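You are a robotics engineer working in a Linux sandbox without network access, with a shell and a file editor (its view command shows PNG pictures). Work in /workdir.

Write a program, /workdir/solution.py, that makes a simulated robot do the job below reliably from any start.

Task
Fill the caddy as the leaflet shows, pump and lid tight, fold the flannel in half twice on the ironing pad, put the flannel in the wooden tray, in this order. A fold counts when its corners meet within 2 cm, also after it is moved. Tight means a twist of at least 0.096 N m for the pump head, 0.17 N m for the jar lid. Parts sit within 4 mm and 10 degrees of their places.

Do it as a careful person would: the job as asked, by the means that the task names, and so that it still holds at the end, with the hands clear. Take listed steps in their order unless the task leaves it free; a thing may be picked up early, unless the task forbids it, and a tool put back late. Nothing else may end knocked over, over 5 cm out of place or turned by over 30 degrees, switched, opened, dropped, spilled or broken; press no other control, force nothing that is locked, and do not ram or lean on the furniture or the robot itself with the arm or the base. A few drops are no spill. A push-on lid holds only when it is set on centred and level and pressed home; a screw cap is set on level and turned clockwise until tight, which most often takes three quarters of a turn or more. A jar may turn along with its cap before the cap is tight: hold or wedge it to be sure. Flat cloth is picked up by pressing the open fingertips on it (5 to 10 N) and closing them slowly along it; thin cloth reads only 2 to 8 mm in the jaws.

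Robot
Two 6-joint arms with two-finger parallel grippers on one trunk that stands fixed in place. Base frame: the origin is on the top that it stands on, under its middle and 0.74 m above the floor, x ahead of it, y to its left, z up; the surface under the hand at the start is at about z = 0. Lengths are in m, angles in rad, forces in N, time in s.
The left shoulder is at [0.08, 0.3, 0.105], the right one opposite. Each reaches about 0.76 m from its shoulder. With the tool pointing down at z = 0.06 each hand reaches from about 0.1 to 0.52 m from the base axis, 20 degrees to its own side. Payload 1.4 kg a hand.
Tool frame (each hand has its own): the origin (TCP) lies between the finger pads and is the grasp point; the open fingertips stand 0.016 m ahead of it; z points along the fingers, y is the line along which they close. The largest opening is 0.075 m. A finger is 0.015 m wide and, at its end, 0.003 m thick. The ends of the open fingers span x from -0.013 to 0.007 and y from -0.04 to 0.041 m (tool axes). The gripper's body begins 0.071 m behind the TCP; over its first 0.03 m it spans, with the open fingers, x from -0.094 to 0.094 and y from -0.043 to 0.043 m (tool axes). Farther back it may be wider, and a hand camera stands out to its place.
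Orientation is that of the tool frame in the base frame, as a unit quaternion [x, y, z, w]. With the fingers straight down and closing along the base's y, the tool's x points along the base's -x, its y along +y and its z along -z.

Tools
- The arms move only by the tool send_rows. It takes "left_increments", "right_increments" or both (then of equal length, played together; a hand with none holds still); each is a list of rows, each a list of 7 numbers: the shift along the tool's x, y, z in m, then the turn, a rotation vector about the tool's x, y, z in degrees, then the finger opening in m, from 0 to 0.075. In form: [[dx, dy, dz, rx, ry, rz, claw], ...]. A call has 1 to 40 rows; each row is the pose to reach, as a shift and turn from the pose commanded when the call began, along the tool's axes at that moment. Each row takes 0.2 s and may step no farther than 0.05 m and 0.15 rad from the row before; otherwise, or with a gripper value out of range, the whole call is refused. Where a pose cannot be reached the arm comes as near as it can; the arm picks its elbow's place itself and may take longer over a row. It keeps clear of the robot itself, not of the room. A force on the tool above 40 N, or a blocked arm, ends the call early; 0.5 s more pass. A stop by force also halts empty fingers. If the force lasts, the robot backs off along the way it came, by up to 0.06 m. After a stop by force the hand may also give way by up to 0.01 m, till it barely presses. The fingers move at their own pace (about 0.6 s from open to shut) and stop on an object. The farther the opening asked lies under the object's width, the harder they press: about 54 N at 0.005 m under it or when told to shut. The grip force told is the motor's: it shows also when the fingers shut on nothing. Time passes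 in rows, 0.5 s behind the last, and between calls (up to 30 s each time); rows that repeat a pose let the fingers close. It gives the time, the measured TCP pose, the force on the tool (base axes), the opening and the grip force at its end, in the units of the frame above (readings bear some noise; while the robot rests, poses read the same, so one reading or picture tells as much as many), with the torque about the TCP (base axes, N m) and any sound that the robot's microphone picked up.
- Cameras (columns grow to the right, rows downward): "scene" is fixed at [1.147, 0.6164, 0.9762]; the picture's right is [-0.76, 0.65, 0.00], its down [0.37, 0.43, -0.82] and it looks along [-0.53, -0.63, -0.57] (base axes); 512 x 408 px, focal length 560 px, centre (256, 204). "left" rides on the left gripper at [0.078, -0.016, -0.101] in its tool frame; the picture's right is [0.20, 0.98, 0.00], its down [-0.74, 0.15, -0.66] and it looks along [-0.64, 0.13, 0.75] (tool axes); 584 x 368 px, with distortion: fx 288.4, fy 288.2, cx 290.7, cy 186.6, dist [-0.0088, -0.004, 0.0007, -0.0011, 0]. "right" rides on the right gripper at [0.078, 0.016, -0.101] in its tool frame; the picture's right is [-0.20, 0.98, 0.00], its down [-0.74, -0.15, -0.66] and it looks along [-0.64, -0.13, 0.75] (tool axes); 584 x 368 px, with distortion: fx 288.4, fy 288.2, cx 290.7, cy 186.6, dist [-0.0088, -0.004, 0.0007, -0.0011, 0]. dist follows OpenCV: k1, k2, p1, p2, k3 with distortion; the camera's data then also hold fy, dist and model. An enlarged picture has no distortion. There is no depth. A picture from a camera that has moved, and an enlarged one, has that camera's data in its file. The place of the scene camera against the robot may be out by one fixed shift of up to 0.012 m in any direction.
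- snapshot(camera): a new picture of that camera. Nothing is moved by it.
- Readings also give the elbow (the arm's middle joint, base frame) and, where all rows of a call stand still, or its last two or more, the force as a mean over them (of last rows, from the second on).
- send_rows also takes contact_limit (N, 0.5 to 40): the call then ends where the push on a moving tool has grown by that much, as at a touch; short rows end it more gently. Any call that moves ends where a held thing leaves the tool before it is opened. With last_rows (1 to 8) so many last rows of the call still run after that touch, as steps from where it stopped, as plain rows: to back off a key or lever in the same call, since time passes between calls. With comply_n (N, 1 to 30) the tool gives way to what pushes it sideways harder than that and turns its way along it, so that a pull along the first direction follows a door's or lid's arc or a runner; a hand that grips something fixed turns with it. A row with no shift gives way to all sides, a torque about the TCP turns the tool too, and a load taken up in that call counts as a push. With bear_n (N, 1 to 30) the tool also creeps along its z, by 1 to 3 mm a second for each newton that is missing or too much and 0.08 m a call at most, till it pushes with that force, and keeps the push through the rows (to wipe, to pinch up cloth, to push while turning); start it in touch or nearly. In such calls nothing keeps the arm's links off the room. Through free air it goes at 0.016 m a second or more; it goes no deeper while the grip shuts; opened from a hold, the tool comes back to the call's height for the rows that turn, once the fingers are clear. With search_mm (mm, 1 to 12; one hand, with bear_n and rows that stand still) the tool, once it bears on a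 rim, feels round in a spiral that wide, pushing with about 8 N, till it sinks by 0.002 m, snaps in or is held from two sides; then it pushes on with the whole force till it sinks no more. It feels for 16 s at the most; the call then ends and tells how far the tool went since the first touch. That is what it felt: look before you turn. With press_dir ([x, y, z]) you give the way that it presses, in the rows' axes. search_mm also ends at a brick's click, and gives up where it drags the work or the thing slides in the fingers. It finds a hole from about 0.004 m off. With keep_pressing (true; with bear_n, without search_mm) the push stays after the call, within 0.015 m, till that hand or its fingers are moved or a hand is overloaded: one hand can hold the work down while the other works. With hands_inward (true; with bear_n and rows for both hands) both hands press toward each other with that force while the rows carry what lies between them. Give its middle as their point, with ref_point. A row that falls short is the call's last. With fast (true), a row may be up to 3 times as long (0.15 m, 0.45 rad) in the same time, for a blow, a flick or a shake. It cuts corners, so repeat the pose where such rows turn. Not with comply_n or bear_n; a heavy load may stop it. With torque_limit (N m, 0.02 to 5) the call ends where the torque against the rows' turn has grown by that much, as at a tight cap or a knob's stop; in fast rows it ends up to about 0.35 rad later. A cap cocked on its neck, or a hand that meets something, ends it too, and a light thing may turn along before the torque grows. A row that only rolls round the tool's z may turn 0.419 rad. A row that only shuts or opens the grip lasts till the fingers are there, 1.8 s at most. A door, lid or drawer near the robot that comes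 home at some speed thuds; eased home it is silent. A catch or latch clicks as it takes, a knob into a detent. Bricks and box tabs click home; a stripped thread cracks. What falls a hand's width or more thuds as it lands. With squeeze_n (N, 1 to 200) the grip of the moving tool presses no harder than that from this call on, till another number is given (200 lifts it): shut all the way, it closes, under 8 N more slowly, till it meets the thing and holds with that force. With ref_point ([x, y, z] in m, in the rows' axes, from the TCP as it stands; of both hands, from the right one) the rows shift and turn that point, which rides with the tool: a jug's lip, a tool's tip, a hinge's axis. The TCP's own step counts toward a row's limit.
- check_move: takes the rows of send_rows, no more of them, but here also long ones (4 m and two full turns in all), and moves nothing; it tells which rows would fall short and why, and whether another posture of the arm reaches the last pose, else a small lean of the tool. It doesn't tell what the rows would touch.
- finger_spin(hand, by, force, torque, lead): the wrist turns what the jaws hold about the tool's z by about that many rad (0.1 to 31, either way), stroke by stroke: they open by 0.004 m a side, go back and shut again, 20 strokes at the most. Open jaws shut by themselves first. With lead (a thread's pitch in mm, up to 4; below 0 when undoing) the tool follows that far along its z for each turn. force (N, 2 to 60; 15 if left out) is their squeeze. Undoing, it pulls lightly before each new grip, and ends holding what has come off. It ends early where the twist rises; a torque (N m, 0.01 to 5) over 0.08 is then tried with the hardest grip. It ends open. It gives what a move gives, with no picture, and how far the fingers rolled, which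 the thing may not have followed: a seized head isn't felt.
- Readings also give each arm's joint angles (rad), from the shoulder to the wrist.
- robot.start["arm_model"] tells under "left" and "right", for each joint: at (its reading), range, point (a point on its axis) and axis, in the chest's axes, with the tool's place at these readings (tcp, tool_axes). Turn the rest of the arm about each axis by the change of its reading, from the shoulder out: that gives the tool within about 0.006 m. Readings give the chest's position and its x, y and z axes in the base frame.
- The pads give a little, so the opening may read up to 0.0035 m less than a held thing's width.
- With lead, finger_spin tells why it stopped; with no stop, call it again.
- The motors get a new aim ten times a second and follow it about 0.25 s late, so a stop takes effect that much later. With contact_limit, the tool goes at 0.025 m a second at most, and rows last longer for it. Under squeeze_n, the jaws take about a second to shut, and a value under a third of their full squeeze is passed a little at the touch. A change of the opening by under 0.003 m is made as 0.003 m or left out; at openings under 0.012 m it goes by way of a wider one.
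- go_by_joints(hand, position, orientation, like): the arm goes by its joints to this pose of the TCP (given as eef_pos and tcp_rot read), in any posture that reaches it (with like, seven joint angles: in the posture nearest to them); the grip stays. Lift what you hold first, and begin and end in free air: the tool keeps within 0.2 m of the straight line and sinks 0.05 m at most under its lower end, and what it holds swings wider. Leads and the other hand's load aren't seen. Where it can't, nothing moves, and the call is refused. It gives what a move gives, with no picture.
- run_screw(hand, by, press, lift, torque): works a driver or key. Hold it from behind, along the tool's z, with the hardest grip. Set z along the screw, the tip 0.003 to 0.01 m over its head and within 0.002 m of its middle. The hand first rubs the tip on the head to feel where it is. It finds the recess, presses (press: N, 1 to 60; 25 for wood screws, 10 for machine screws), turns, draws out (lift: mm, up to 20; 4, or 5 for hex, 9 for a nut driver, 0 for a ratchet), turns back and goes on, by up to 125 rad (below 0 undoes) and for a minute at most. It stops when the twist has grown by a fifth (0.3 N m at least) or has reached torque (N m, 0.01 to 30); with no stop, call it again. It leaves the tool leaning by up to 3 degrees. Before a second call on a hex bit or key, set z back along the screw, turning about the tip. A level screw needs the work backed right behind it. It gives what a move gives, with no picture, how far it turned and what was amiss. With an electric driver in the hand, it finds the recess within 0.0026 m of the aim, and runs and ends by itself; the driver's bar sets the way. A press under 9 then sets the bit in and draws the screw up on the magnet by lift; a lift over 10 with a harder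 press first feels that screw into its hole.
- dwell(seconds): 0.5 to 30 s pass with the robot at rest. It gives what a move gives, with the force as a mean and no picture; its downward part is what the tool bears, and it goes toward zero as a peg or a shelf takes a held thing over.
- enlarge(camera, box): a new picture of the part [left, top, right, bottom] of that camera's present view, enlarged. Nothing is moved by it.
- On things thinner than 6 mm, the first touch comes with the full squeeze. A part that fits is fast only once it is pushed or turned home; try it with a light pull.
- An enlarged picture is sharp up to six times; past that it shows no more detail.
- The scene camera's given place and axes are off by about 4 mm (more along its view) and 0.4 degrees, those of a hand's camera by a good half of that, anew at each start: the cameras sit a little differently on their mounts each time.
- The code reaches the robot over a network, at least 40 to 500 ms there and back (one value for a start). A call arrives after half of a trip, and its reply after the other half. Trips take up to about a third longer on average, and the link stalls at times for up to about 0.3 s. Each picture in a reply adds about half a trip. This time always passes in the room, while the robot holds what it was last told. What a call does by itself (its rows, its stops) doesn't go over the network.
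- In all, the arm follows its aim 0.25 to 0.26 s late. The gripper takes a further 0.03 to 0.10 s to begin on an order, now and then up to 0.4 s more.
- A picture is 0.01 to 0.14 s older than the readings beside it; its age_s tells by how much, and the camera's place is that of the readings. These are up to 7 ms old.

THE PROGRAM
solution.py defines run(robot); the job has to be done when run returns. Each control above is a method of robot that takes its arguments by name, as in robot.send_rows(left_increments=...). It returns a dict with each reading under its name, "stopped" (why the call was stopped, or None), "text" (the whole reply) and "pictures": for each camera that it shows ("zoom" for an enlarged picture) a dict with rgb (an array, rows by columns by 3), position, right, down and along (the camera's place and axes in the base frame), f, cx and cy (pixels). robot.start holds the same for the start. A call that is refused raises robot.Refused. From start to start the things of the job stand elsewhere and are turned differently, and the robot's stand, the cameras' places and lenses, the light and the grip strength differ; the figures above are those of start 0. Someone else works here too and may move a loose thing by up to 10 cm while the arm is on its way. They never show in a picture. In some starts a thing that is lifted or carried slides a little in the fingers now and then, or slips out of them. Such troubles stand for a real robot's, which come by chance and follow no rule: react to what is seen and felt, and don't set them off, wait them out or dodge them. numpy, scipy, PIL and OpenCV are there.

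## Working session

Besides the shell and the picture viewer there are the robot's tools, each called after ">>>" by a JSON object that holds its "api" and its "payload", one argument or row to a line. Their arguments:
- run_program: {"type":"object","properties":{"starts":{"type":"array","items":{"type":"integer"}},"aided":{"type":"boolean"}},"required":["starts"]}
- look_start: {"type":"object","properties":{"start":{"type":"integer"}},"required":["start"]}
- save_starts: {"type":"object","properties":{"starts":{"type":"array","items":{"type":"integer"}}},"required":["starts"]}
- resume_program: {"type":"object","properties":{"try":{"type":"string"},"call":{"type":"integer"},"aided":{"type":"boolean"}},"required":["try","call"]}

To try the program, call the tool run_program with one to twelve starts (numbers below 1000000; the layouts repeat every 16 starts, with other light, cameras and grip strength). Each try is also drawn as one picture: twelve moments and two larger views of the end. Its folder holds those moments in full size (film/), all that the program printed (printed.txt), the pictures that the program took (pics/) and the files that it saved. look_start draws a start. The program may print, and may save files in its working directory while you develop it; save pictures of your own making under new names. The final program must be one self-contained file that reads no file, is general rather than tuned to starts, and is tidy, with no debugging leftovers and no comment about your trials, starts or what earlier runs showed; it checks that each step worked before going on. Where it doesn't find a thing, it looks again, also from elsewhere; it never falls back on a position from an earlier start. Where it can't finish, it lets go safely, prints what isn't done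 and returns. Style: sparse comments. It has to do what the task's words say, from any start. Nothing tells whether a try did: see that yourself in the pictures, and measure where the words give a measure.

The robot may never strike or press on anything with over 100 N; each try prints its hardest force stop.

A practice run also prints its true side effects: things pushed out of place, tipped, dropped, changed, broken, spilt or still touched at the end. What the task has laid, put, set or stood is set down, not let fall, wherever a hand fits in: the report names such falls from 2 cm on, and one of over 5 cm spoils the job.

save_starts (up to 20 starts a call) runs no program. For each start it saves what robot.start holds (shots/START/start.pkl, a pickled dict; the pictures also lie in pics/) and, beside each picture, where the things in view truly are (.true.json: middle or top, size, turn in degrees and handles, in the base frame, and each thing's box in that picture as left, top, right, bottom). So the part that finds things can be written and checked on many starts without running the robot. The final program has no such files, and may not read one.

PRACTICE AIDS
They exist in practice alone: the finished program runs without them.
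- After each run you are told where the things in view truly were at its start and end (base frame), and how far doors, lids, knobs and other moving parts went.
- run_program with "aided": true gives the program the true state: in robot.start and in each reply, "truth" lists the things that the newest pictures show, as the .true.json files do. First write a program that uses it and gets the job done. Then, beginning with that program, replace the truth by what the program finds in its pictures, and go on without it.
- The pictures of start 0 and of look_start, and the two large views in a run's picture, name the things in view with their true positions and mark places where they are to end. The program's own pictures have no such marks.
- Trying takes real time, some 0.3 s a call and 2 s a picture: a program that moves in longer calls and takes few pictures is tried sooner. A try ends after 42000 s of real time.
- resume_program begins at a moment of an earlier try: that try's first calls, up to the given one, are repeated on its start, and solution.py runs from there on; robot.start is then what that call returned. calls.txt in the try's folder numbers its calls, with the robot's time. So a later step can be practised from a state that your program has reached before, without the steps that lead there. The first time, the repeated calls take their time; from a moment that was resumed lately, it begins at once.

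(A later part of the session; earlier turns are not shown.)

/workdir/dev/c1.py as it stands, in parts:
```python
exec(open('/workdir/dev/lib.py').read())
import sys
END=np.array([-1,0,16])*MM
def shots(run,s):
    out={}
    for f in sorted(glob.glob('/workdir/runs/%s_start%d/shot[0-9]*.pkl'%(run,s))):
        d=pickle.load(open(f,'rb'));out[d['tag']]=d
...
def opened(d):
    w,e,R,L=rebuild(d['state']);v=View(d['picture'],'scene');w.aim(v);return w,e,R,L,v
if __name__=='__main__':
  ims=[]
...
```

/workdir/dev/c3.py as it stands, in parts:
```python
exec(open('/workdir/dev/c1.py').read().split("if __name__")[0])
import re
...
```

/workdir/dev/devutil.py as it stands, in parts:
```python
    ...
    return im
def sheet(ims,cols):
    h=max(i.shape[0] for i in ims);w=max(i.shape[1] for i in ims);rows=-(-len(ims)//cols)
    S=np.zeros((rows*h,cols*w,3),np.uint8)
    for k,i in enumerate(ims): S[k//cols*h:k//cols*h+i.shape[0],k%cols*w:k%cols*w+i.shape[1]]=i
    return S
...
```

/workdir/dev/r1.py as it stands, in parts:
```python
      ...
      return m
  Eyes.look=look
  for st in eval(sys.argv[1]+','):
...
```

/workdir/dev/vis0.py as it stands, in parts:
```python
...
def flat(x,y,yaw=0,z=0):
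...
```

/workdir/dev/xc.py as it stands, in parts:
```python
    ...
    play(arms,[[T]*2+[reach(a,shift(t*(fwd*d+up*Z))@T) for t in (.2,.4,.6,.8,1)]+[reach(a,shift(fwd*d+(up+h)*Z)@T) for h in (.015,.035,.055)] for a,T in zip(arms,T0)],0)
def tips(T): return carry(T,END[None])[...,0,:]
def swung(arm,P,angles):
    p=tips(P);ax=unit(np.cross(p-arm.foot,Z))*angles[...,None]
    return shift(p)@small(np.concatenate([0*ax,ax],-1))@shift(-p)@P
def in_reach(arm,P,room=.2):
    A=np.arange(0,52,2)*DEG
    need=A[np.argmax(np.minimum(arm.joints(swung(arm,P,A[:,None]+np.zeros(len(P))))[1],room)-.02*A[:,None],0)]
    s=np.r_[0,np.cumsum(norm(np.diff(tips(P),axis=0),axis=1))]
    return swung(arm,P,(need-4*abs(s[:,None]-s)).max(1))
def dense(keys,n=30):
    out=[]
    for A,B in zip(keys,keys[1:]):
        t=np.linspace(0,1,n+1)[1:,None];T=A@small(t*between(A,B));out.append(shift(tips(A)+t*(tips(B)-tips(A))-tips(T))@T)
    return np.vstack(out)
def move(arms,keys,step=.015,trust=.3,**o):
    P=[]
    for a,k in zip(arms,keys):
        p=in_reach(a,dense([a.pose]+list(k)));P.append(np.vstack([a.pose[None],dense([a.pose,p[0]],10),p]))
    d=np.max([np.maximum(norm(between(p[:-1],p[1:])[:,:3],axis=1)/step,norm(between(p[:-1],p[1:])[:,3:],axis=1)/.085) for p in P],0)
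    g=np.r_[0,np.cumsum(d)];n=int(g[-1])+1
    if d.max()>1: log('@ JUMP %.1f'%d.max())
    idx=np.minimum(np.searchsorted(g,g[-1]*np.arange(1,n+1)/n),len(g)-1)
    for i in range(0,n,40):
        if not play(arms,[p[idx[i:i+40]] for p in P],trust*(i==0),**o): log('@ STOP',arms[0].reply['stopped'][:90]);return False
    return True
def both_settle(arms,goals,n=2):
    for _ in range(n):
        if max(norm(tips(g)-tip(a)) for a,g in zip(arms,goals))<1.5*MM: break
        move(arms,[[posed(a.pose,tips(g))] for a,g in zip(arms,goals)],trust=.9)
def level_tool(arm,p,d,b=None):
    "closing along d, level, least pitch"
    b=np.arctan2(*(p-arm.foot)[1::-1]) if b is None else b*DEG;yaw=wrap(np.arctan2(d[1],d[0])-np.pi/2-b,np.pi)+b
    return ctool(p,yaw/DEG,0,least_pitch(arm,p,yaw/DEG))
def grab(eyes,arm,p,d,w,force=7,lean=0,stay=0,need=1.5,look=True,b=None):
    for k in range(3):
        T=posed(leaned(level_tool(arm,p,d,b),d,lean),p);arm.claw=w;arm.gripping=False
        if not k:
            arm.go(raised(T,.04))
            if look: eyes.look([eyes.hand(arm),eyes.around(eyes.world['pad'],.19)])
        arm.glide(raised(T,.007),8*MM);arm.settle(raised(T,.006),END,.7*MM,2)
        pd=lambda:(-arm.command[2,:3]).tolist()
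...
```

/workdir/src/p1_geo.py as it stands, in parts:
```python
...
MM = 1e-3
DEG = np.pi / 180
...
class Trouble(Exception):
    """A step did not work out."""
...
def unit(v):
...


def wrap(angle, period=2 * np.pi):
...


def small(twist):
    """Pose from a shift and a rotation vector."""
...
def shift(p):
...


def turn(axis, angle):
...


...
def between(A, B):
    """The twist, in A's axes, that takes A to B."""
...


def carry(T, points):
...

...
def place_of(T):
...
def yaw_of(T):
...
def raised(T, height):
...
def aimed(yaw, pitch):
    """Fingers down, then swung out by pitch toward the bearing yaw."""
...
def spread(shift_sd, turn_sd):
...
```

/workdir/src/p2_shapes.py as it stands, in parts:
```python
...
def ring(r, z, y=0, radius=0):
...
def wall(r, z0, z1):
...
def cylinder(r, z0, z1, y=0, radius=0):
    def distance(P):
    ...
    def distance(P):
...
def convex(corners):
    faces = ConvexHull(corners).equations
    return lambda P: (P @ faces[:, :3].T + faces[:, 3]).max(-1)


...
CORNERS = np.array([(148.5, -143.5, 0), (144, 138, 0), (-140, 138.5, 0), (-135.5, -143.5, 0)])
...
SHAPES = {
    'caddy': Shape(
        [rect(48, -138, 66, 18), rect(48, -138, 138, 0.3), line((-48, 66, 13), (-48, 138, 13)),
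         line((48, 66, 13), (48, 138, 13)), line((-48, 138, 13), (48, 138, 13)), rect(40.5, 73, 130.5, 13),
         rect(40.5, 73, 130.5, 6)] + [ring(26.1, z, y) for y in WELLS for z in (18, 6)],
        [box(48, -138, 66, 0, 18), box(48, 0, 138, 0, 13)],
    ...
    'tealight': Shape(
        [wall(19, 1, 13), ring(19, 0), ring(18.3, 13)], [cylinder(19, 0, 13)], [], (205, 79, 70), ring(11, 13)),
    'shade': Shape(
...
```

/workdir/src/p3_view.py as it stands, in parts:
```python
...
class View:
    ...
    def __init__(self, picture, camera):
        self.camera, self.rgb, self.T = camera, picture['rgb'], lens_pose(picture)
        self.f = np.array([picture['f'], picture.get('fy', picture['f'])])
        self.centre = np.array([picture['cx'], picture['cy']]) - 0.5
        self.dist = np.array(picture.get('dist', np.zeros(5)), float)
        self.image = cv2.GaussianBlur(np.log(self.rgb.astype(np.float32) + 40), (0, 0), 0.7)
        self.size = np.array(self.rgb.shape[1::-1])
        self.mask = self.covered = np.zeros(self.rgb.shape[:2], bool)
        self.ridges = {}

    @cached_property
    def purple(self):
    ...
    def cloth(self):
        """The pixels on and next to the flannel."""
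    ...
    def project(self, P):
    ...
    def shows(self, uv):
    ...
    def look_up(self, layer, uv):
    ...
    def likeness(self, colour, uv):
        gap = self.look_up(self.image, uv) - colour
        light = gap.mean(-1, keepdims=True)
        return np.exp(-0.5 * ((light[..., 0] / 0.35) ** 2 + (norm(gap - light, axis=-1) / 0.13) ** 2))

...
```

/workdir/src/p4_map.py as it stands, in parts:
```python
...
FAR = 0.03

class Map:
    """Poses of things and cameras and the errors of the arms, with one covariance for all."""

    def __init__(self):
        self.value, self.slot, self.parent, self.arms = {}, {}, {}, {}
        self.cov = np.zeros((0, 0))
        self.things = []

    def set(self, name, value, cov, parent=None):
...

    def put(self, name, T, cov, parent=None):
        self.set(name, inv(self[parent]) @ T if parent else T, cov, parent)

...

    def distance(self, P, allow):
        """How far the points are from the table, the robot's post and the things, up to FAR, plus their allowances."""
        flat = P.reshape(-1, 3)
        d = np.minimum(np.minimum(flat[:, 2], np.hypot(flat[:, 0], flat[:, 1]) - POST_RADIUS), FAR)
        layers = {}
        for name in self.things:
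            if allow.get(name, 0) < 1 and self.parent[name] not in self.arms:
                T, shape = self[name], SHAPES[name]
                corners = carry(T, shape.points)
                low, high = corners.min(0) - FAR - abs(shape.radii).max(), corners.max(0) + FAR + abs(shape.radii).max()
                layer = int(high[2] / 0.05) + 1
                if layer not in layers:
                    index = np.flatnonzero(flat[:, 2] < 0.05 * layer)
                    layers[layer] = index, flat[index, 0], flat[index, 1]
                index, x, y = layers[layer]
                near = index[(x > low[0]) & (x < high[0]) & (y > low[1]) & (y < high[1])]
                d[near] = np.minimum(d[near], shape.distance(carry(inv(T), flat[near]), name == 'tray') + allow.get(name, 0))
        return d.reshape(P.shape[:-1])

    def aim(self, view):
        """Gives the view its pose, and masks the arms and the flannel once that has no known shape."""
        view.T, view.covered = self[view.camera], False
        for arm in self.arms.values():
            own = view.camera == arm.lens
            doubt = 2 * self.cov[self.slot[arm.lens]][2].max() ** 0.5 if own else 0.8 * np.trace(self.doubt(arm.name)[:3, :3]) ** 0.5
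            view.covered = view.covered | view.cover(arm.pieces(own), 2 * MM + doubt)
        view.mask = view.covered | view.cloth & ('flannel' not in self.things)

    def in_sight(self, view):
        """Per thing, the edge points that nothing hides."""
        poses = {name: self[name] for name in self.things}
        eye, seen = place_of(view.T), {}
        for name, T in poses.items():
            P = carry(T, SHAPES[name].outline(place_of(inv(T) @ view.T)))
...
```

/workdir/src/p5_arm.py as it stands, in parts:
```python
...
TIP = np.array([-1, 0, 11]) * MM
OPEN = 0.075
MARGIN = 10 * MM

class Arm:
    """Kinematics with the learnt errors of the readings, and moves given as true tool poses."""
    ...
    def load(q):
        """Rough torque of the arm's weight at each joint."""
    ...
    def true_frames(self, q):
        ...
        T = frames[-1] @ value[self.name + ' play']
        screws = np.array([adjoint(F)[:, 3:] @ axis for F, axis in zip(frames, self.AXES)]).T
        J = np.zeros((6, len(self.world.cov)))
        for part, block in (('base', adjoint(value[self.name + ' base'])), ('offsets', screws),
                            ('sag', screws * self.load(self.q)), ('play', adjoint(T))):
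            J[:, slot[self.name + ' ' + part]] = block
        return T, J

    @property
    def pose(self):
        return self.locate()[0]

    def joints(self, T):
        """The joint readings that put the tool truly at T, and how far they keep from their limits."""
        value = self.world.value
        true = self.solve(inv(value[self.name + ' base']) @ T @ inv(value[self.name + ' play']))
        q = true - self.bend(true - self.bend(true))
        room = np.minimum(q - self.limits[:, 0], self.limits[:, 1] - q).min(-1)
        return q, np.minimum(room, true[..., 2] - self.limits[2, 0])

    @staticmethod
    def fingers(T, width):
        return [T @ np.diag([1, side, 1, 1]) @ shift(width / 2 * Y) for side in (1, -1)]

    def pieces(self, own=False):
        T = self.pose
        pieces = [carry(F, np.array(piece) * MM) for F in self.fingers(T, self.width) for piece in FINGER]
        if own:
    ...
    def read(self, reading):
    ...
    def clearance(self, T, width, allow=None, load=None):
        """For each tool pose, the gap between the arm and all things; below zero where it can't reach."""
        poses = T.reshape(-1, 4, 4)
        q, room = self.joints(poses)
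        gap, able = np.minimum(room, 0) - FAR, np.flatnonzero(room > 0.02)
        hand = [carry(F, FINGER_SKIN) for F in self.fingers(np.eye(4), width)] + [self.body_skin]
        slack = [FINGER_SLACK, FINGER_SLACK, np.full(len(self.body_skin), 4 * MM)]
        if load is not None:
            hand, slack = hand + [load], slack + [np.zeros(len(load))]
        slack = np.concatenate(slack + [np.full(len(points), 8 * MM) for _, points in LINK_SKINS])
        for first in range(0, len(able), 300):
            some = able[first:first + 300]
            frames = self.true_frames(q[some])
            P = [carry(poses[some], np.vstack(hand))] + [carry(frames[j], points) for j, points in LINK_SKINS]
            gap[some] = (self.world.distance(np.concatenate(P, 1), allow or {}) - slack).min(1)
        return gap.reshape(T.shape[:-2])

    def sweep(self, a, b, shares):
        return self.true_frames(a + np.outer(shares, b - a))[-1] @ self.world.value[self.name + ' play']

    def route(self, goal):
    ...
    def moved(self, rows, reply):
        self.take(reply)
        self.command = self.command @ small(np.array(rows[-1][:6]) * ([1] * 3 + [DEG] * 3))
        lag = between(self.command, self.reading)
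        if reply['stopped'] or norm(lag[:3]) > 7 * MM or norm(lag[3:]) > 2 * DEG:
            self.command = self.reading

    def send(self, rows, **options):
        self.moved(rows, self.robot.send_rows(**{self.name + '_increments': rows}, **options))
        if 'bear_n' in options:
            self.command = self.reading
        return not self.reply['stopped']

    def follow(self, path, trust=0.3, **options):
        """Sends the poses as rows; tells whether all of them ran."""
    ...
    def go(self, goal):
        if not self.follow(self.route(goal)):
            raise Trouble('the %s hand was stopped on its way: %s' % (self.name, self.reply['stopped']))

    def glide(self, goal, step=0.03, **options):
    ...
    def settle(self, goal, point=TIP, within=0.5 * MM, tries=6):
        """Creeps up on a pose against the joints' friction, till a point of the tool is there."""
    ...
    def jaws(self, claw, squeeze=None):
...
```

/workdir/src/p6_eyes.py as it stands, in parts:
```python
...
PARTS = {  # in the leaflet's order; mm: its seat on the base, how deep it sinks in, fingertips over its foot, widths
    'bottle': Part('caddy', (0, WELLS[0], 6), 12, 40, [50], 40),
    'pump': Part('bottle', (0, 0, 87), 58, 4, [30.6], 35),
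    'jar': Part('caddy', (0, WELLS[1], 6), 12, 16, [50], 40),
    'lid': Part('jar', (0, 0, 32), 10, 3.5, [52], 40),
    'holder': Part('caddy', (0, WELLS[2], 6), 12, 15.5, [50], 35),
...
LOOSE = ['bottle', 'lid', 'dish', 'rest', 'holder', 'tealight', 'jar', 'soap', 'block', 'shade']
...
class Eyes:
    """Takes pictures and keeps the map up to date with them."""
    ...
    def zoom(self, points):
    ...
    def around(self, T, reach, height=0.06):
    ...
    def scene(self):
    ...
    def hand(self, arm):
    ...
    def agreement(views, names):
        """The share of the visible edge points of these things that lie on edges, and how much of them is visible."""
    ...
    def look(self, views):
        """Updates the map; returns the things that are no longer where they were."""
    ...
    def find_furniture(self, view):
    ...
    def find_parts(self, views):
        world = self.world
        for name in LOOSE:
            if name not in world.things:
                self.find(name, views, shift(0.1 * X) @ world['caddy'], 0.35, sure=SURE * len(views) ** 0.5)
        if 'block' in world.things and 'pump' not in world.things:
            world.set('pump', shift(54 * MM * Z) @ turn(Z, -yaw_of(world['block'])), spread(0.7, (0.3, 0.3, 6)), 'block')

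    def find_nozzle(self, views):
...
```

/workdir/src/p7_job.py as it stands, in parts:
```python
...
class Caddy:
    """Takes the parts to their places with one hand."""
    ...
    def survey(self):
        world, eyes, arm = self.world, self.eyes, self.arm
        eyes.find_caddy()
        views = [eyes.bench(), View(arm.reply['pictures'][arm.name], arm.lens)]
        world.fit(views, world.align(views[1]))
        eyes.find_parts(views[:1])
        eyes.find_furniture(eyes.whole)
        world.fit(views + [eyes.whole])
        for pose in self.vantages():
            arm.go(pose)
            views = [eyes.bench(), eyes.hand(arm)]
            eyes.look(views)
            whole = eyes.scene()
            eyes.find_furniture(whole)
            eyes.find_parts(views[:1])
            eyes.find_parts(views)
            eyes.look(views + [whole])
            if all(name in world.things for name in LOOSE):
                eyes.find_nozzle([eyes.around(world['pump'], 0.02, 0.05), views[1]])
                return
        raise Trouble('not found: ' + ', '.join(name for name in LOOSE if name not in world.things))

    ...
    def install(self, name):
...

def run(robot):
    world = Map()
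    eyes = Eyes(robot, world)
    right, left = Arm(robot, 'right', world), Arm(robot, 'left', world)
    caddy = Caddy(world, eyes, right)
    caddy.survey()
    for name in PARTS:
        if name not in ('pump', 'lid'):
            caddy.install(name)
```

View /workdir/dev/v.png

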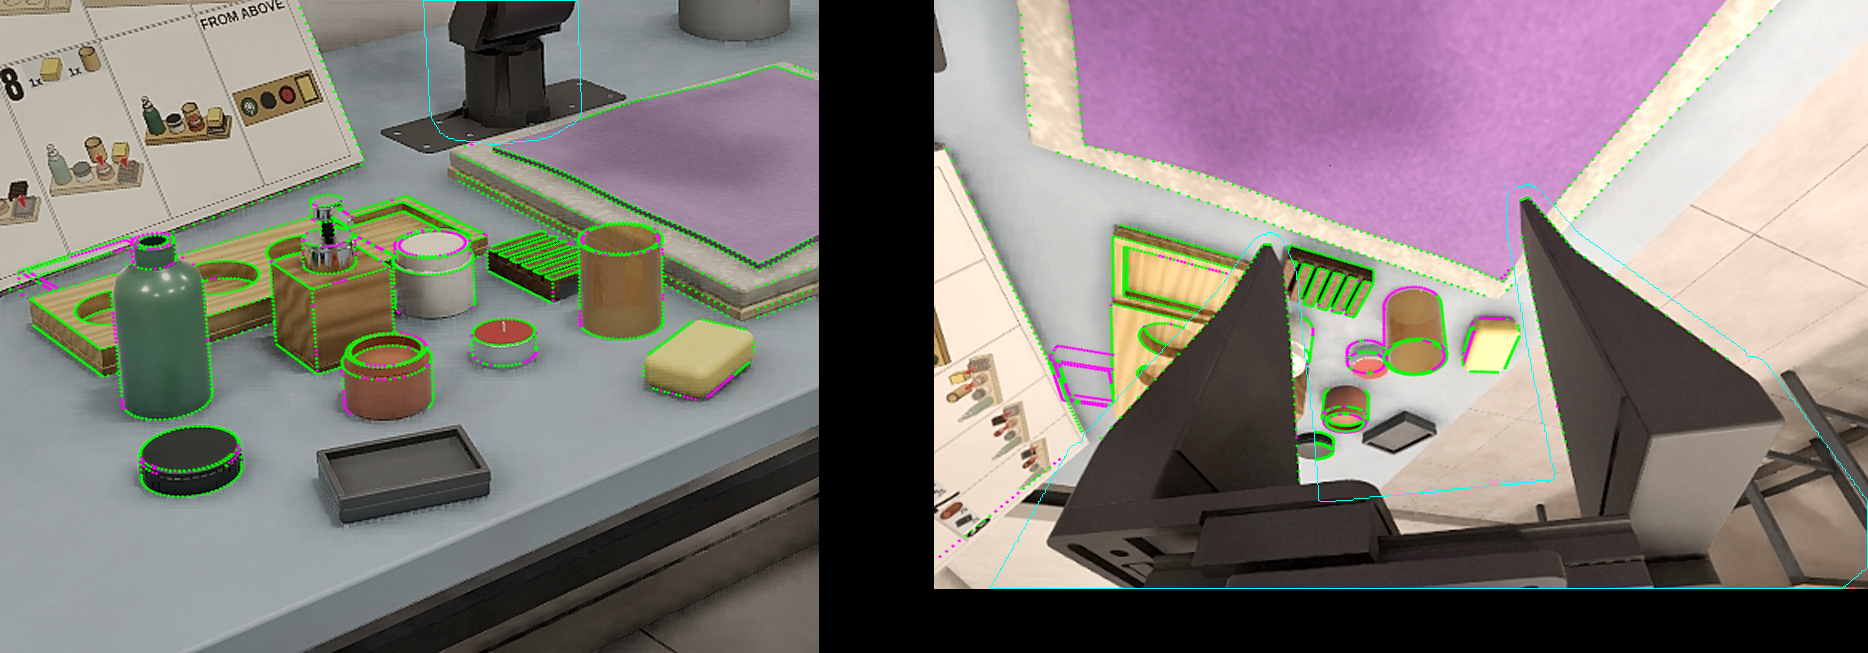

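```bash
cd /workdir; python - <<'E'
import json,glob
for s in range(16):
    T={t['name']:t for t in json.load(open('/workdir/shots/%d/pics/000_scene.true.json'%s))['things']}
    g=lambda n:(T[n].get('centre',T[n].get('top'))[:2],T[n]['yaw']) if n in T else None
    print(s,g('pump head'),g('pump block'),g('bamboo caddy'),g('soap dish'))
E
```

```text
0 ([0.351, -0.62], 95.0) ([0.344, -0.621], 95.0) ([0.23, -0.615], 90.0) ([0.496, -0.669], -173.0)
1 ([0.301, -0.697], 98.0) ([0.295, -0.698], 98.0) ([0.18, -0.665], 90.0) ([0.455, -0.785], 179.0)
2 ([0.345, -0.637], 105.0) ([0.339, -0.638], 105.0) ([0.23, -0.615], 90.0) ([0.504, -0.678], 171.0)
3 ([0.342, -0.618], 81.0) ([0.336, -0.617], 81.0) ([0.23, -0.615], 90.0) ([0.497, -0.669], 178.0)
4 ([0.339, -0.631], 87.0) ([0.333, -0.63], 87.0) ([0.23, -0.615], 90.0) ([0.501, -0.695], 161.0)
5 ([0.348, -0.619], 93.0) ([0.342, -0.619], 93.0) ([0.23, -0.615], 90.0) ([0.502, -0.695], -170.0)
6 ([0.327, -0.621], 89.0) ([0.321, -0.621], 89.0) ([0.23, -0.615], 90.0) ([0.505, -0.705], -176.0)
7 ([0.327, -0.627], 90.0) ([0.321, -0.627], 90.0) ([0.23, -0.615], 90.0) ([0.496, -0.726], 179.0)
8 ([0.338, -0.639], 97.0) ([0.332, -0.639], 97.0) ([0.23, -0.615], 90.0) ([0.5, -0.672], -174.0)
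9 ([0.292, -0.682], 92.0) ([0.285, -0.682], 92.0) ([0.18, -0.665], 90.0) ([0.45, -0.766], 173.0)
10 ([0.29, -0.717], 106.0) ([0.284, -0.718], 106.0) ([0.18, -0.665], 90.0) ([0.449, -0.786], -176.0)
11 ([0.33, -0.64], 94.0) ([0.324, -0.641], 94.0) ([0.23, -0.615], 90.0) ([0.499, -0.674], 168.0)
12 ([0.285, -0.668], 82.0) ([0.279, -0.667], 82.0) ([0.18, -0.665], 90.0) ([0.447, -0.75], -168.0)
13 ([0.348, -0.644], 77.0) ([0.342, -0.643], 77.0) ([0.23, -0.615], 90.0) ([0.513, -0.672], 180.0)
14 ([0.347, -0.679], 88.0) ([0.34, -0.679], 88.0) ([0.23, -0.615], 90.0) ([0.498, -0.698], 174.0)
15 ([0.29, -0.666], 91.0) ([0.283, -0.666], 91.0) ([0.18, -0.665], 90.0) ([0.459, -0.74], 177.0)
```

```bash
cd /workdir; python - <<'E'
p='src/p2_shapes.py';s=open(p).read()
s=s.replace("[wall(19, 1, 13), ring(19, 0), ring(18.3, 13)], [cylinder(19, 0, 13)], [], (205, 79, 70), ring(11, 13)),","[wall(19, 1, 15), ring(19, 0), ring(18.5, 15.2)], [cylinder(19, 0, 15.2)], [], (205, 79, 70), ring(11, 15)),")
open(p,'w').write(s)
p='src/p3_view.py';s=open(p).read()
s=s.replace("        self.ridges = {}\n","        self.ridges, self.tint = {}, np.zeros(3)\n")
s=s.replace("gap = self.look_up(self.image, uv) - colour\n","gap = self.look_up(self.image, uv) - colour - self.tint\n")
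open(p,'w').write(s)
p='src/p4_map.py';s=open(p).read()
s=s.replace("""        view.mask = view.covered | view.cloth & ('flannel' not in self.things)
""","""        view.mask = view.covered | view.cloth & ('flannel' not in self.things)
        tints = [np.zeros((8, 3))]
        for name in self.things:
            uv = view.project(carry(self[name], SHAPES[name].patches))
            tints.append(view.look_up(view.image, uv[view.shows(uv)]) - SHAPES[name].colour)
        view.tint = np.median(np.vstack(tints), 0)
""")
s=s.replace('''"""Gives the view its pose, and masks the arms and the flannel once that has no known shape."""''','''"""Gives the view its pose and tint; masks the arms, and the flannel once it has no known shape."""''')
s=s.replace("""    def put(self,""","""    def forget(self, name):
        self.things = [other for other in self.things if name not in (other, self.parent[other])]

    def put(self,""")
open(p,'w').write(s)
p='src/p6_eyes.py';s=open(p).read()
s=s.replace("""            world.set('pump', shift(54 * MM * Z) @ turn(Z, -yaw_of(world['block'])), spread(0.7, (0.3, 0.3, 6)), 'block')
""","""            ahead = wrap(yaw_of(world['block']), np.pi / 2) - yaw_of(world['block'])
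            world.set('pump', shift(54 * MM * Z) @ turn(Z, ahead), spread(0.7, (0.3, 0.3, 3)), 'block')

    def forget_doubtful(self, views):
        for name in LOOSE:
            if name in self.world.things and any(share < 0.42 and seen > 0.2 for share, seen in (
                    self.agreement([view], [name]) for view in views)):
                self.world.forget(name)
""")
open(p,'w').write(s)
p='src/p7_job.py';s=open(p).read()
s=s.replace("""        eyes.find_parts(views[:1])
        eyes.find_furniture(eyes.whole)
""","""        eyes.find_furniture(eyes.whole)
        eyes.find_parts(views[:1])
""")
s=s.replace("""            eyes.look(views)
            whole = eyes.scene()
            eyes.find_furniture(whole)
            eyes.find_parts(views[:1])
            eyes.find_parts(views)
""","""            eyes.look(views)
            eyes.forget_doubtful(views)
            whole = eyes.scene()
            eyes.find_furniture(whole)
            eyes.find_parts(views)
            eyes.find_parts(views[:1])
""")
s=s.replace("""            if all(name in world.things for name in LOOSE):
                eyes.find_nozzle([eyes.around(world['pump'], 0.02, 0.05), views[1]])
                return
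        raise Trouble('not found: ' + ', '.join(name for name in LOOSE if name not in world.things))""","""            if all(name in world.things for name in SHAPES):
                return
        raise Trouble('not found: ' + ', '.join(name for name in SHAPES if name not in world.things))""")
open(p,'w').write(s)
E
sed -i 's/^  Eyes.look=look/  Eyes.look=look;_fg=Map.forget;Map.forget=lambda s,n:(print("  forget",n),_fg(s,n))/' dev/r1.py
(python dev/r1.py 0,1,2,3,5,4,4 > /tmp/a.txt 2>&1) & python dev/r1.py 6,7,8,9,10,11 > /tmp/b.txt 2>&1; wait; cat /tmp/a.txt /tmp/b.txt
```

```text
  forget lid
0 11s off[-5.  7.] pad[1, 0, 0] tray[0, 4, 0] flannel[0, 1, 0] missing []
  forget lid
  forget dish
  forget soap
1 12s off[-6. -0.] pad[0, 0, 1] tray[2, 1, 0] flannel[0, 0, 0] missing []
2 9s off[-1. -1.] pad[0, 0, 0] tray[-1, -1, 0] flannel[-1, 0, 0] missing []
3 9s off[-3.  4.] pad[1, 0, 0] tray[0, 1, 0] flannel[0, 1, 0] missing []
5 9s off[-4.  1.] pad[3, 1, 0] tray[4, 2, 0] flannel[2, 1, 0] missing []
4 9s off[ 5. -3.] pad[2, 0, 0] tray[1, 4, 0] flannel[1, 1, 0] missing []
4 8s off[ 4. -4.] pad[2, 0, 0] tray[1, 4, 0] flannel[1, 1, 0] missing []
  forget lid
6 11s off[-6. -3.] pad[0, 0, 0] tray[-1, 2, 0] flannel[0, 0, 0] missing []
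7 9s off[-8. -3.] pad[1, 0, 0] tray[0, 1, 0] flannel[0, 1, 0] missing []
8 10s off[-1. -4.] pad[1, 0, -1] tray[-1, 2, 0] flannel[0, 1, 0] missing []
9 10s off[3. 5.] pad[-2, 0, 1] tray[0, 1, 1] flannel[-2, 1, 0] missing []
  forget soap
10 11s off[-3. -4.] pad[-2, 0, -1] tray[0, 8, 0] flannel[1, 2, 0] missing []
11 9s off[-10.   3.] pad[0, 0, 1] tray[-1, 1, 1] flannel[-1, 0, 0] missing []
```

```bash
cd /workdir; python - <<'E'
p='src/p5_arm.py';s=open(p).read()
s=s.replace("""OPEN = 0.075
""","""END = np.array([-1, 0, 16]) * MM
OPEN = 0.075
""")
s=s.replace("""    def joints(self, T):""","""    @property
    def tip(self):
        return tips(self.pose)

    @property
    def halted(self):
        return self.reply['stopped'] or 'out of reach' in self.reply['text'] and 'out of reach'

    def tool(self, q):
        return self.true_frames(q)[-1] @ self.world.value[self.name + ' play']

    def joints(self, T):""")
s=s.replace("""        return self.true_frames(a + np.outer(shares, b - a))[-1] @ self.world.value[self.name + ' play']
""","""        return self.tool(a + np.outer(shares, b - a))

    def within_reach(self, path):
        \"\"\"The path with the hand swung out about its fingertips as far as the joints need it.\"\"\"
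        def swung(angles):
            axes = unit(np.cross(tips(path) - self.foot, Z)) * angles[..., None]
            return posed(small(np.concatenate([0 * axes, axes], -1)) @ path, tips(path))

        angles = np.arange(0, 52, 2)[:, None] * DEG + np.zeros(len(path))
        need = angles[(np.minimum(self.joints(swung(angles))[1], 0.2) - 0.02 * angles).argmax(0), 0]
        gone = np.r_[0, np.cumsum(norm(np.diff(tips(path), axis=0), axis=1))]
        return swung((need - 4 * abs(gone[:, None] - gone)).max(1))
""")
s=s.replace("allow or {}) - slack)","allow or {}, self) - slack)")
s=s.replace("""        return not self.reply['stopped']

    def follow""","""        return not self.halted

    def follow""")
s=s.replace("(self.name, self.reply['stopped']))","(self.name, self.halted))")
s+='''

def tips(T):
    return carry(T, END[None])[..., 0, :]


def posed(T, tip):
    return shift(tip - tips(T)) @ T


def leaned(T, toward, degrees):
    return posed(turn(np.cross(toward, Z), degrees * DEG) @ T, tips(T))


def through(poses):
    """A dense path on which the fingertips go straight from pose to pose."""
    shares = np.linspace(0, 1, 31)[1:, None]
    return np.vstack([posed(A @ small(shares * between(A, B)), tips(A) + shares * (tips(B) - tips(A)))
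                      for A, B in zip(poses, poses[1:])])


def move(ways, step=12 * MM, trust=0.3):
    """Moves the hands together, each through as many poses of its own; tells whether they got there."""
    joints = {arm: np.vstack([arm.q, arm.joints(arm.within_reach(through([arm.pose, *way])))[0]]) for arm, way in ways.items()}
    twists = np.array([between(arm.tool(q[:-1]), arm.tool(q[1:])) for arm, q in joints.items()])
    gone = np.r_[0, np.cumsum(np.maximum(norm(twists[..., :3], axis=-1) / step, norm(twists[..., 3:], axis=-1) / 0.085).max(0))]
    marks = np.linspace(0, gone[-1], int(gone[-1]) + 2)[1:]
    for first in range(0, len(marks), 40):
        if not play({arm: arm.tool(np.transpose([np.interp(marks[first:first + 40], gone, angle) for angle in q.T]))
                     for arm, q in joints.items()}, trust * (first == 0)):
            return False
    return True


def play(paths, trust=0):
    rows = {arm: arm.rows(path, trust) for arm, path in paths.items()}
    reply = next(iter(rows)).robot.send_rows(**{arm.name + '_increments': rows[arm] for arm in rows})
    for arm in rows:
        arm.moved(rows[arm], reply)
    return not arm.halted
'''
s=s.replace("if reply['stopped'] or norm(lag[:3])","if self.halted or norm(lag[:3])")
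open(p,'w').write(s)
p='src/p4_map.py';s=open(p).read()
s=s.replace("def distance(self, P, allow):\n        \"\"\"How far the points are from the table, the robot's post and the things, up to FAR, plus their allowances.\"\"\"","def distance(self, P, allow, mover=None):\n        \"\"\"How far the points are from the table, the things and the rest of the robot, up to FAR, plus allowances.\"\"\"")
s=s.replace("""        return d.reshape(P.shape[:-1])
""","""        for pieces in (arm.pieces() for arm in self.arms.values() if mover not in (None, arm)):
            index = np.flatnonzero(within(flat, np.vstack(pieces), 2 * FAR))
            for piece in pieces * bool(len(index)):
                near = index[within(flat[index], piece, 2 * FAR)]
                d[near] = np.minimum(d[near], convex(piece)(flat[near]) - 12 * MM)
        return d.reshape(P.shape[:-1])
""")
s=s.replace('''class Map:''','''def within(P, corners, margin):
    return ((P > corners.min(0) - margin) & (P < corners.max(0) + margin)).all(-1)


class Map:''')
open(p,'w').write(s)
p='src/p2_shapes.py';s=open(p).read()
s=s.replace("return lambda P: (P @ faces[:, :3].T + faces[:, 3]).max(-1)","return lambda P: (P @ faces[:, :3].T + faces[:, 3]).max(-1)")
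open(p,'w').write(s)
s=open('src/p7_job.py').read();a=s.index("def run(robot):");open('src/p7_job.py','w').write(s[:a].rstrip()+'\n\n\n')
E
cat > src/p8_cloth.py <<'E'
# ---------------------------------------------------------------- the flannel
# u runs away from the robot and v to its left, both along the cloth's sides.

SIDE = 0.282
SPAN = 0.207
SKEW = 14 * MM
OVER = (2 * MM, 12 * MM)


def heading(direction):
    return np.arctan2(direction[1], direction[0])


def at_height(p, z):
    return p * [1, 1, 0] + z * MM * Z


def arc(A, B):
    """Poses that carry a hem over from A to B without dragging the cloth below."""
    shares = np.linspace(0, 1, 7)[1:, None]
    shares = 0.6 * shares + 0.2 * (1 - np.cos(np.pi * shares))
    rise = 0.035 * (np.sin(np.pi * shares) + 1 - abs(2 * shares - 1))
    return posed(A @ small(shares * between(A, B)), tips(A) + shares * (tips(B) - tips(A)) + rise * Z)


class Outline:
    """The flannel's outline in a view, where no arm is in front of it."""

    def __init__(self, view):
        fine = cv2.resize(view.purple, None, fx=2, fy=2, interpolation=cv2.INTER_CUBIC)
        if not view.cloth.any():
            raise Trouble('the flannel is not in sight')
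        level = max(0.3 * np.median(view.purple[view.cloth]), 0.05)
        patches = cv2.findContours((fine > level).astype(np.uint8), cv2.RETR_EXTERNAL, cv2.CHAIN_APPROX_NONE)[0]
        patches = [(patch[:, 0] - 0.5) / 2 for patch in patches if cv2.contourArea(patch) > 1000]
        if not patches:
            raise Trouble('the flannel is not in sight')
        uv = np.array([np.vstack([np.roll(patch, k, 0) for patch in patches]) for k in (0, 6, -6)])
        self.eye, self.open = place_of(view.T), ~view.look_up(view.covered, uv[0])
        self.rays = np.dstack([(uv - view.centre) / view.f, np.ones(uv.shape[:2])]) @ view.T[:3, :3].T

    def points(self, z):
        return self.eye + self.rays * (z * MM - self.eye[2]) / self.rays[..., 2:]

    def extent(self, u, z):
        """The least rectangle round it: its middle, its axis nearest to u, and its sizes along and across that."""
        P = self.points(z)[0]
        angle = cv2.minAreaRect(P[:, :2].astype(np.float32) / MM)[2] * DEG
        axes = turn(Z, heading(u) + wrap(angle - heading(u), np.pi / 2))[:3, :3]
        P = P @ axes
        return axes @ (P.min(0) + P.max(0)) / 2, axes[:, 0], np.ptp(P, axis=0)[:2]

    def beyond(self, point, outward, low, high, reach=0.035):
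        """How far outward of the point the side beside it lies; a side that faces the camera shows its low edge."""
        P = self.points(low if (self.eye - point) @ outward > 0 else high) - point
        beside = (abs(P[0] @ np.cross(Z, outward)) < 15 * MM) & (abs(P[0] @ outward) < reach)
        beside &= self.open & (abs(unit(P[1] - P[2]) @ outward) < 0.5)
        return np.median(P[0, beside] @ outward) if beside.sum() > 10 else 0

    def corner(self, guess, inward, insets, high, reach=0.035):
        """A corner near the guess, from where its two sides lie at these distances from it."""
        for _ in range(2):
            for a, b, inset in zip(inward, inward[::-1], insets):
                guess = guess - a * self.beyond(guess + inset * MM * b, -a, 23.5, high, reach)
        return at_height(guess, 0)


class Flannel:
    """Folds the flannel toward the robot with both hands, then from left to right, and takes it to the tray."""

    def __init__(self, world, eyes, right, left):
        self.world, self.eyes, self.right, self.left = world, eyes, right, left
        self.u = X

    @property
    def axes(self):
        return self.u, np.cross(Z, self.u)

    def look(self, arm):
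        self.eyes.look([self.eyes.hand(arm), self.eyes.around(self.world['pad'], 0.19)])

    def outline(self, *names):
        corners = [carry(self.world[name], 1.15 * SHAPES[name].points) for name in names]
        view = self.eyes.zoom(np.vstack(corners + [points + 0.04 * Z for points in corners]))
        self.world.aim(view)
        return Outline(view)

    def level(self, arm, p, yaw, room=0.25):
        """Fingertips level at p and closing across the bearing yaw, as upright as the joints allow."""
        poses = posed(aimed(heading(self.u) + yaw * DEG, np.arange(0, 46, 2) * DEG), p)
        return poses[np.minimum(arm.joints(poses)[1], room).argmax()]

    def hover(self, arm, T, width):
        """Looks from over a pose, which tells how the arm errs there."""
        arm.claw, arm.gripping = width, False
        arm.go(arm.within_reach(raised(T, 0.04)[None])[0])
        self.look(arm)

    def pinch(self, arm, T, width, inner, force, least):
        """Presses the open fingertips on the cloth and shuts them; the finger on the inner side keeps its place."""
        def press(rows):
            return arm.send(rows, bear_n=force, press_dir=(-arm.command[2, :3]).tolist(), squeeze_n=40)

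        for force in (force, force + 1, force + 3):
            arm.glide(raised(T, 7 * MM), 8 * MM)
            arm.settle(raised(T, 6 * MM), END, 0.7 * MM, 2)
            press([[0] * 6 + [width]] * 8)
            arm.claw, arm.gripping = 0, True
            for _ in range(5):
                way = inner @ arm.command[:3, :3] / 2
                claws = np.r_[np.arange(arm.width - 8 * MM, 13 * MM, -8 * MM), 0, 0, 0]
                shifts = np.outer(arm.width + 8 * MM - np.maximum(claws - 8 * MM, 6 * MM), way)
                if press(np.c_[shifts, 0 * shifts, claws].tolist()):
                    break
            if arm.width > least * MM:
                return
            arm.jaws(width)
            arm.glide(raised(arm.pose, 0.025))
            arm.command = arm.reading
        raise Trouble('the %s hand gets no hold of the flannel' % arm.name)

    @staticmethod
    def carry(ways, step=12 * MM, settle=0):
        arrived = move(ways, step)
        for _ in range(settle):
            if arrived and max(norm(tips(way[-1]) - arm.tip) for arm, way in ways.items()) > 1.5 * MM:
                arrived = move({arm: [posed(arm.pose, tips(way[-1]))] for arm, way in ways.items()}, trust=0.9)
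        if not arrived or min(arm.width for arm in ways) < MM:
            raise Trouble('the flannel was not carried through: %s' % (next(iter(ways)).halted or 'it slipped'))

    def lift(self, arms, height):
        self.carry({arm: [raised(arm.pose, height)] for arm in arms})
        for arm in arms:
            arm.command = arm.reading

    @staticmethod
    def let_go(arms, width, back):
        for arm in arms:
            arm.claw, arm.gripping = width, False
        play({arm: [arm.pose] * 3 for arm in arms})
        for arm in arms:
            move({arm: [raised(arm.pose @ shift(-away * Z), up) for away, up in ((0.03, 0.003), (back, 0.04))]})

    def stand_clear(self):
        for arm, spot, yaw in ((self.left, (0.19, 0, 0), 0), (self.right, (0.14, -0.04, 0), -40)):
            rest = posed(aimed(yaw * DEG, 0), at_height(arm.foot + spot, 125))
            if norm(arm.tip - tips(rest)) > 0.03:
                arm.go(arm.within_reach(rest[None])[0])

    def far_grips(self):
        """The right hand takes the far side next to its corner, the left hand takes its corner on the diagonal."""
        corners = carry(self.world['flannel'], CORNERS * MM) + 25 * MM * Z
        self.u = unit(np.cross(corners[2] - corners[3], Z))
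        u, v = self.axes
        return (leaned(self.level(self.right, corners[0] + 43 * MM * v - 16 * MM * u, -90, 0.05), -u, 3),
                self.level(self.left, corners[1] - 21.5 * MM * unit(u + v), -45)), corners

    def near_grips(self, middle, held):
        """Where the hands lay the far corners on the near ones; they lean so that the corners flop outward."""
        u, v = self.axes
        return [leaned(posed(aimed(heading(u) - yaw * DEG, 0), at_height(
            middle + (length - OVER[0]) * u + (side * (SPAN - 2 * MM) / 2 - SKEW) * v, 42)), toward, 40)
            for length, side, yaw, toward in zip(held, (-1, 1), (90, 135), (u, unit(u - v)))]

    def first_fold(self):
        arms = right, left = self.right, self.left
        widths = 57 * MM, 67 * MM
        for i, arm in enumerate(arms):
            near = self.far_grips()[1][2:].mean(0)
            pull = np.clip(0.225 - near[0], 0.03, 0.07)
            self.hover(arm, self.near_grips(near + pull * self.u, (0.043, 0.031))[i], 0.05)
            self.hover(arm, self.far_grips()[0][i], widths[i])
        grips, (u, v) = self.far_grips()[0], self.axes
        self.world.forget('flannel')
        self.pinch(left, grips[1], widths[1], -unit(u + v), 6, 1.5)
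        self.pinch(right, grips[0], widths[0], -u, 6, 1.5)
        self.lift(arms, 12 * MM)
        slack = SPAN - (left.tip - right.tip) @ v
        taut = {arm: shift(4 * MM * Z + side * slack / 2 * v) @ arm.pose for arm, side in zip(arms, (-1, 1))}
        self.carry({arm: [T, shift(pull * u + 4 * MM * v + 8 * MM * Z) @ T] for arm, T in taut.items()}, settle=1)
        outline = self.outline('pad')
        near = [outline.corner(arm.tip - length * MM * u - side * inset * MM * v, (u, side * v), (22, 22), 27.3, 0.015)
                for arm, length, inset, side in zip(arms, (238.5, 251), (46, 25), (1, -1))]
        self.u = unit(np.cross(near[1] - near[0], Z))
        goals = self.near_grips(np.mean(near, 0), [SIDE - (arm.tip - p) @ self.u for arm, p in zip(arms, near)])
        self.carry({arm: [shift(15 * MM * Z - 20 * MM * u) @ arm.pose] for arm in arms})
        self.carry({arm: arc(arm.pose, goal) for arm, goal in zip(arms, goals)}, 15 * MM, 2)
        self.let_go(arms, 0.03, 0.036)

    def second_fold(self, outline, middle, size):
        arm, (u, v) = self.right, self.axes
        ends = [outline.corner(middle - size[0] / 2 * u - side * size[1] / 2 * v, (u, side * v), (55, 50), 33) for side in (1, -1)]
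        self.u = unit(np.cross(ends[1] - ends[0], Z))
        u, v = self.axes

        def landing(end, held):
            return leaned(posed(aimed(heading(u), 0), at_height(end + 0.05 * u + (held - OVER[1]) * v, 50)), v, 45)

        self.hover(arm, landing(ends[0] + 0.05 * v, 0.055), 0.05)
        grip = leaned(self.level(arm, at_height(ends[1] + 0.05 * u - 25 * MM * v, 31), 0), -v, 6)
        self.hover(arm, grip, OPEN)
        self.pinch(arm, grip, OPEN, -v, 8, 5)
        self.lift([arm], 12 * MM)
        self.carry({arm: [shift(0.06 * v + 0.01 * Z) @ arm.pose]})
        outline = self.outline('pad')
        end = outline.corner(ends[0] + (arm.tip - ends[0]) @ v * v - 0.225 * v, (u, v), (55, 50), 33)
        goal = landing(end, SIDE - (arm.tip - end) @ v)
        self.carry({arm: [shift(15 * MM * Z - 20 * MM * v) @ arm.pose]})
        self.carry({arm: arc(arm.pose, goal)}, 15 * MM, 2)
        self.let_go([arm], 0.03, 0.07)

    def to_tray(self, outline, middle, size):
        """Lifts the stack by its open end, where all layers are held, and trails it down into the tray."""
        arm, (u, v) = self.right, self.axes
        end = outline.corner(middle - size[0] / 2 * u - size[1] / 2 * v, (u, v), (40, 40), 45)
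        grip = leaned(posed(aimed(heading(u), 0), at_height(end + 0.04 * u + 25 * MM * v, 40)), v, 25)
        self.hover(arm, grip, 0.07)
        self.pinch(arm, grip, 0.07, v, 8, 6.5)
        self.lift([arm], 0.03)
        tray = self.world['tray']
        self.u = turn(Z, heading(u) + wrap(yaw_of(tray) - heading(u), np.pi / 2))[:3, 0]

        def over_tray(along, z, lean):
            p = at_height(place_of(tray) - 0.03 * self.u + along * MM * self.axes[1], z)
            return leaned(posed(aimed(heading(self.u), 0), p), self.axes[1], lean)

        up = [posed(leaned(arm.pose, v, 15), at_height(arm.tip + along * v, z)) for along, z in ((0.05, 110), (0.1, 160))]
        self.carry({arm: up + [over_tray(45, 160, 35)]}, 18 * MM)
        self.carry({arm: [over_tray(*key) for key in ((45, 120, 35), (10, 80, 35), (-22, 45, 27), (-35, 22, 20))]}, 11 * MM)
        self.let_go([arm], 0.05, 0.05)

    def finish(self):
        """Does whichever step the flannel's outline calls for, till it lies folded in the tray."""
        world = self.world
        for _ in range(6):
            self.stand_clear()
            self.eyes.look([self.eyes.hand(self.right), self.eyes.scene()])
            outline = self.outline('pad', 'tray')
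            middle = outline.extent(self.u, 25)[0]
            place = min(('pad', 'tray'), key=lambda name: norm(place_of(world[name]) - middle))
            outline = self.outline(place)
            middle, self.u, size = outline.extent(self.u, 30 if place == 'pad' else 25)
            if place == 'tray':
                return
            elif size.min() > 0.22:
                self.first_fold()
            elif size.max() > 0.22:
                self.second_fold(outline, middle, size)
            else:
                self.to_tray(outline, middle, size)
        raise Trouble('the flannel is not in the tray')


E
cat > src/p9_run.py <<'E'
def run(robot):
    world = Map()
    eyes = Eyes(robot, world)
    right, left = Arm(robot, 'right', world), Arm(robot, 'left', world)
    caddy = Caddy(world, eyes, right)
    caddy.survey()
    for name in PARTS:
        if name not in ('pump', 'lid'):
            caddy.install(name)
    Flannel(world, eyes, right, left).finish()
E
sed -i 's/^def sheet(ims/def sheet(ims/' dev/devutil.py
cat > dev/c7.py <<'E'
exec(open('/workdir/dev/c1.py').read().split("if __name__")[0])
def I(x): return str((np.array(x)*1000).round().astype(int).tolist()).replace(' ','')
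for s in range(12):
    if s in(3,4): continue
    S=shots('027',s);c=S['left']['corners'];v=unit((c[2]-c[3])*[1,1,0]);u=np.cross(v,Z);B=np.array([u,v]);out=[]
    def op(t):
        w,e,R,L,vw=opened(S[t]);return Outline(vw),R,L,S[t]['corners']
    o,R,L,c=op('pinched')
    near=[o.corner(a.tip-l*MM*u-sd*i*MM*v,(u,sd*v),(22,22),27.3,.015) for a,l,i,sd in zip((R,L),(238.5,251),(46,25),(1,-1))]
    out+=['near',I([B@(n-c[i]) for n,i in zip(near,(3,2))])]
    o,R,L,c=op('fold1');m,u,size=o.extent(u,30);v=np.cross(Z,u);B=np.array([u,v])
    ends=[o.corner(m-size[0]/2*u-sd*size[1]/2*v,(u,sd*v),(55,50),33) for sd in(1,-1)]
    tv=unit(c[1]+c[2]-c[0]-c[3])
    out+=['strip',I(size),'ang %.1f %.1f'%(-tv@u/DEG,(unit(ends[1]-ends[0])-tv)@u/DEG),'R',I(B@(ends[0]-(c[0]+c[3])/2)),'L',I(B@(ends[1]-(c[1]+c[2])/2))]
    o,R,L,c=op('pinch2');g=ends[0]+(R.tip-ends[0])@v*v-.225*v;e=o.corner(g,(u,v),(55,50),33)
    out+=['guess',I(B@(g-(c[0]+c[3])/2)),'end',I(B@(e-(c[0]+c[3])/2))]
    o,R,L,c=op('fold2');m,u2,size=o.extent(u,30);v2=np.cross(Z,u2);e=o.corner(m-size[0]/2*u2-size[1]/2*v2,(u2,v2),(40,40),45)
    out+=['stack',I(size),'ang %.0f'%(u2@v/DEG),I([(e-c.mean(0))@u,e@v-(c@v).min()])]
    if 'tray' in S: o,R,L,c=op('tray');out+=['tray',I(o.extent(u,25)[2])]
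    print(s,*out)
E
python dev/c7.py
```

```text
0 near [[1,-1],[-1,2]] strip [155,301] ang -3.1 -1.4 R [4,1] L [-3,7] guess [22,-2] end [9,-5] stack [172,172] ang -10 [-4,5] tray [168,151]
1 near [[1,4],[0,0]] strip [144,301] ang -1.5 -0.7 R [8,2] L [4,11] guess [19,-1] end [11,1] stack [150,149] ang -3 [7,6] tray [139,165]
2 near [[-2,3],[1,0]] strip [144,311] ang -1.5 -0.7 R [3,6] L [-1,0] guess [28,4] end [11,-5] stack [164,164] ang -11 [-4,6] tray [165,151]
5 near [[-4,3],[1,1]] strip [149,318] ang -0.6 0.5 R [-1,3] L [2,2] guess [29,0] end [10,-4] stack [161,186] ang -5 [-5,3] tray [168,163]
6 near [[0,2],[1,0]] strip [149,296] ang -2.2 -1.3 R [5,1] L [-1,1] guess [17,-3] end [9,-2] stack [163,150] ang -5 [2,3] tray [147,159]
7 near [[-3,3],[-2,3]] strip [148,304] ang -1.3 0.1 R [1,0] L [2,7] guess [25,0] end [10,-6] stack [170,156] ang -8 [-6,4] tray [142,156]
8 near [[2,3],[-1,0]] strip [152,296] ang -0.5 -1.2 R [5,2] L [-1,9] guess [18,9] end [9,-3] stack [178,164] ang -4 [-6,-1] tray [158,169]
9 near [[1,4],[-1,-6]] strip [147,301] ang -1.6 -1.0 R [7,4] L [2,5] guess [23,-1] end [11,0] stack [156,152] ang -7 [-3,8]
10 near [[2,2],[-1,-2]] strip [146,293] ang -0.9 -0.9 R [6,5] L [1,9] guess [23,-1] end [10,-1] stack [164,153] ang -9 [-7,12] tray [158,144]
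11 near [[-3,3],[-1,2]] strip [147,300] ang -2.3 -0.6 R [2,1] L [-1,6] guess [18,7] end [9,-2] stack [155,148] ang -6 [-13,4] tray [168,161]
```

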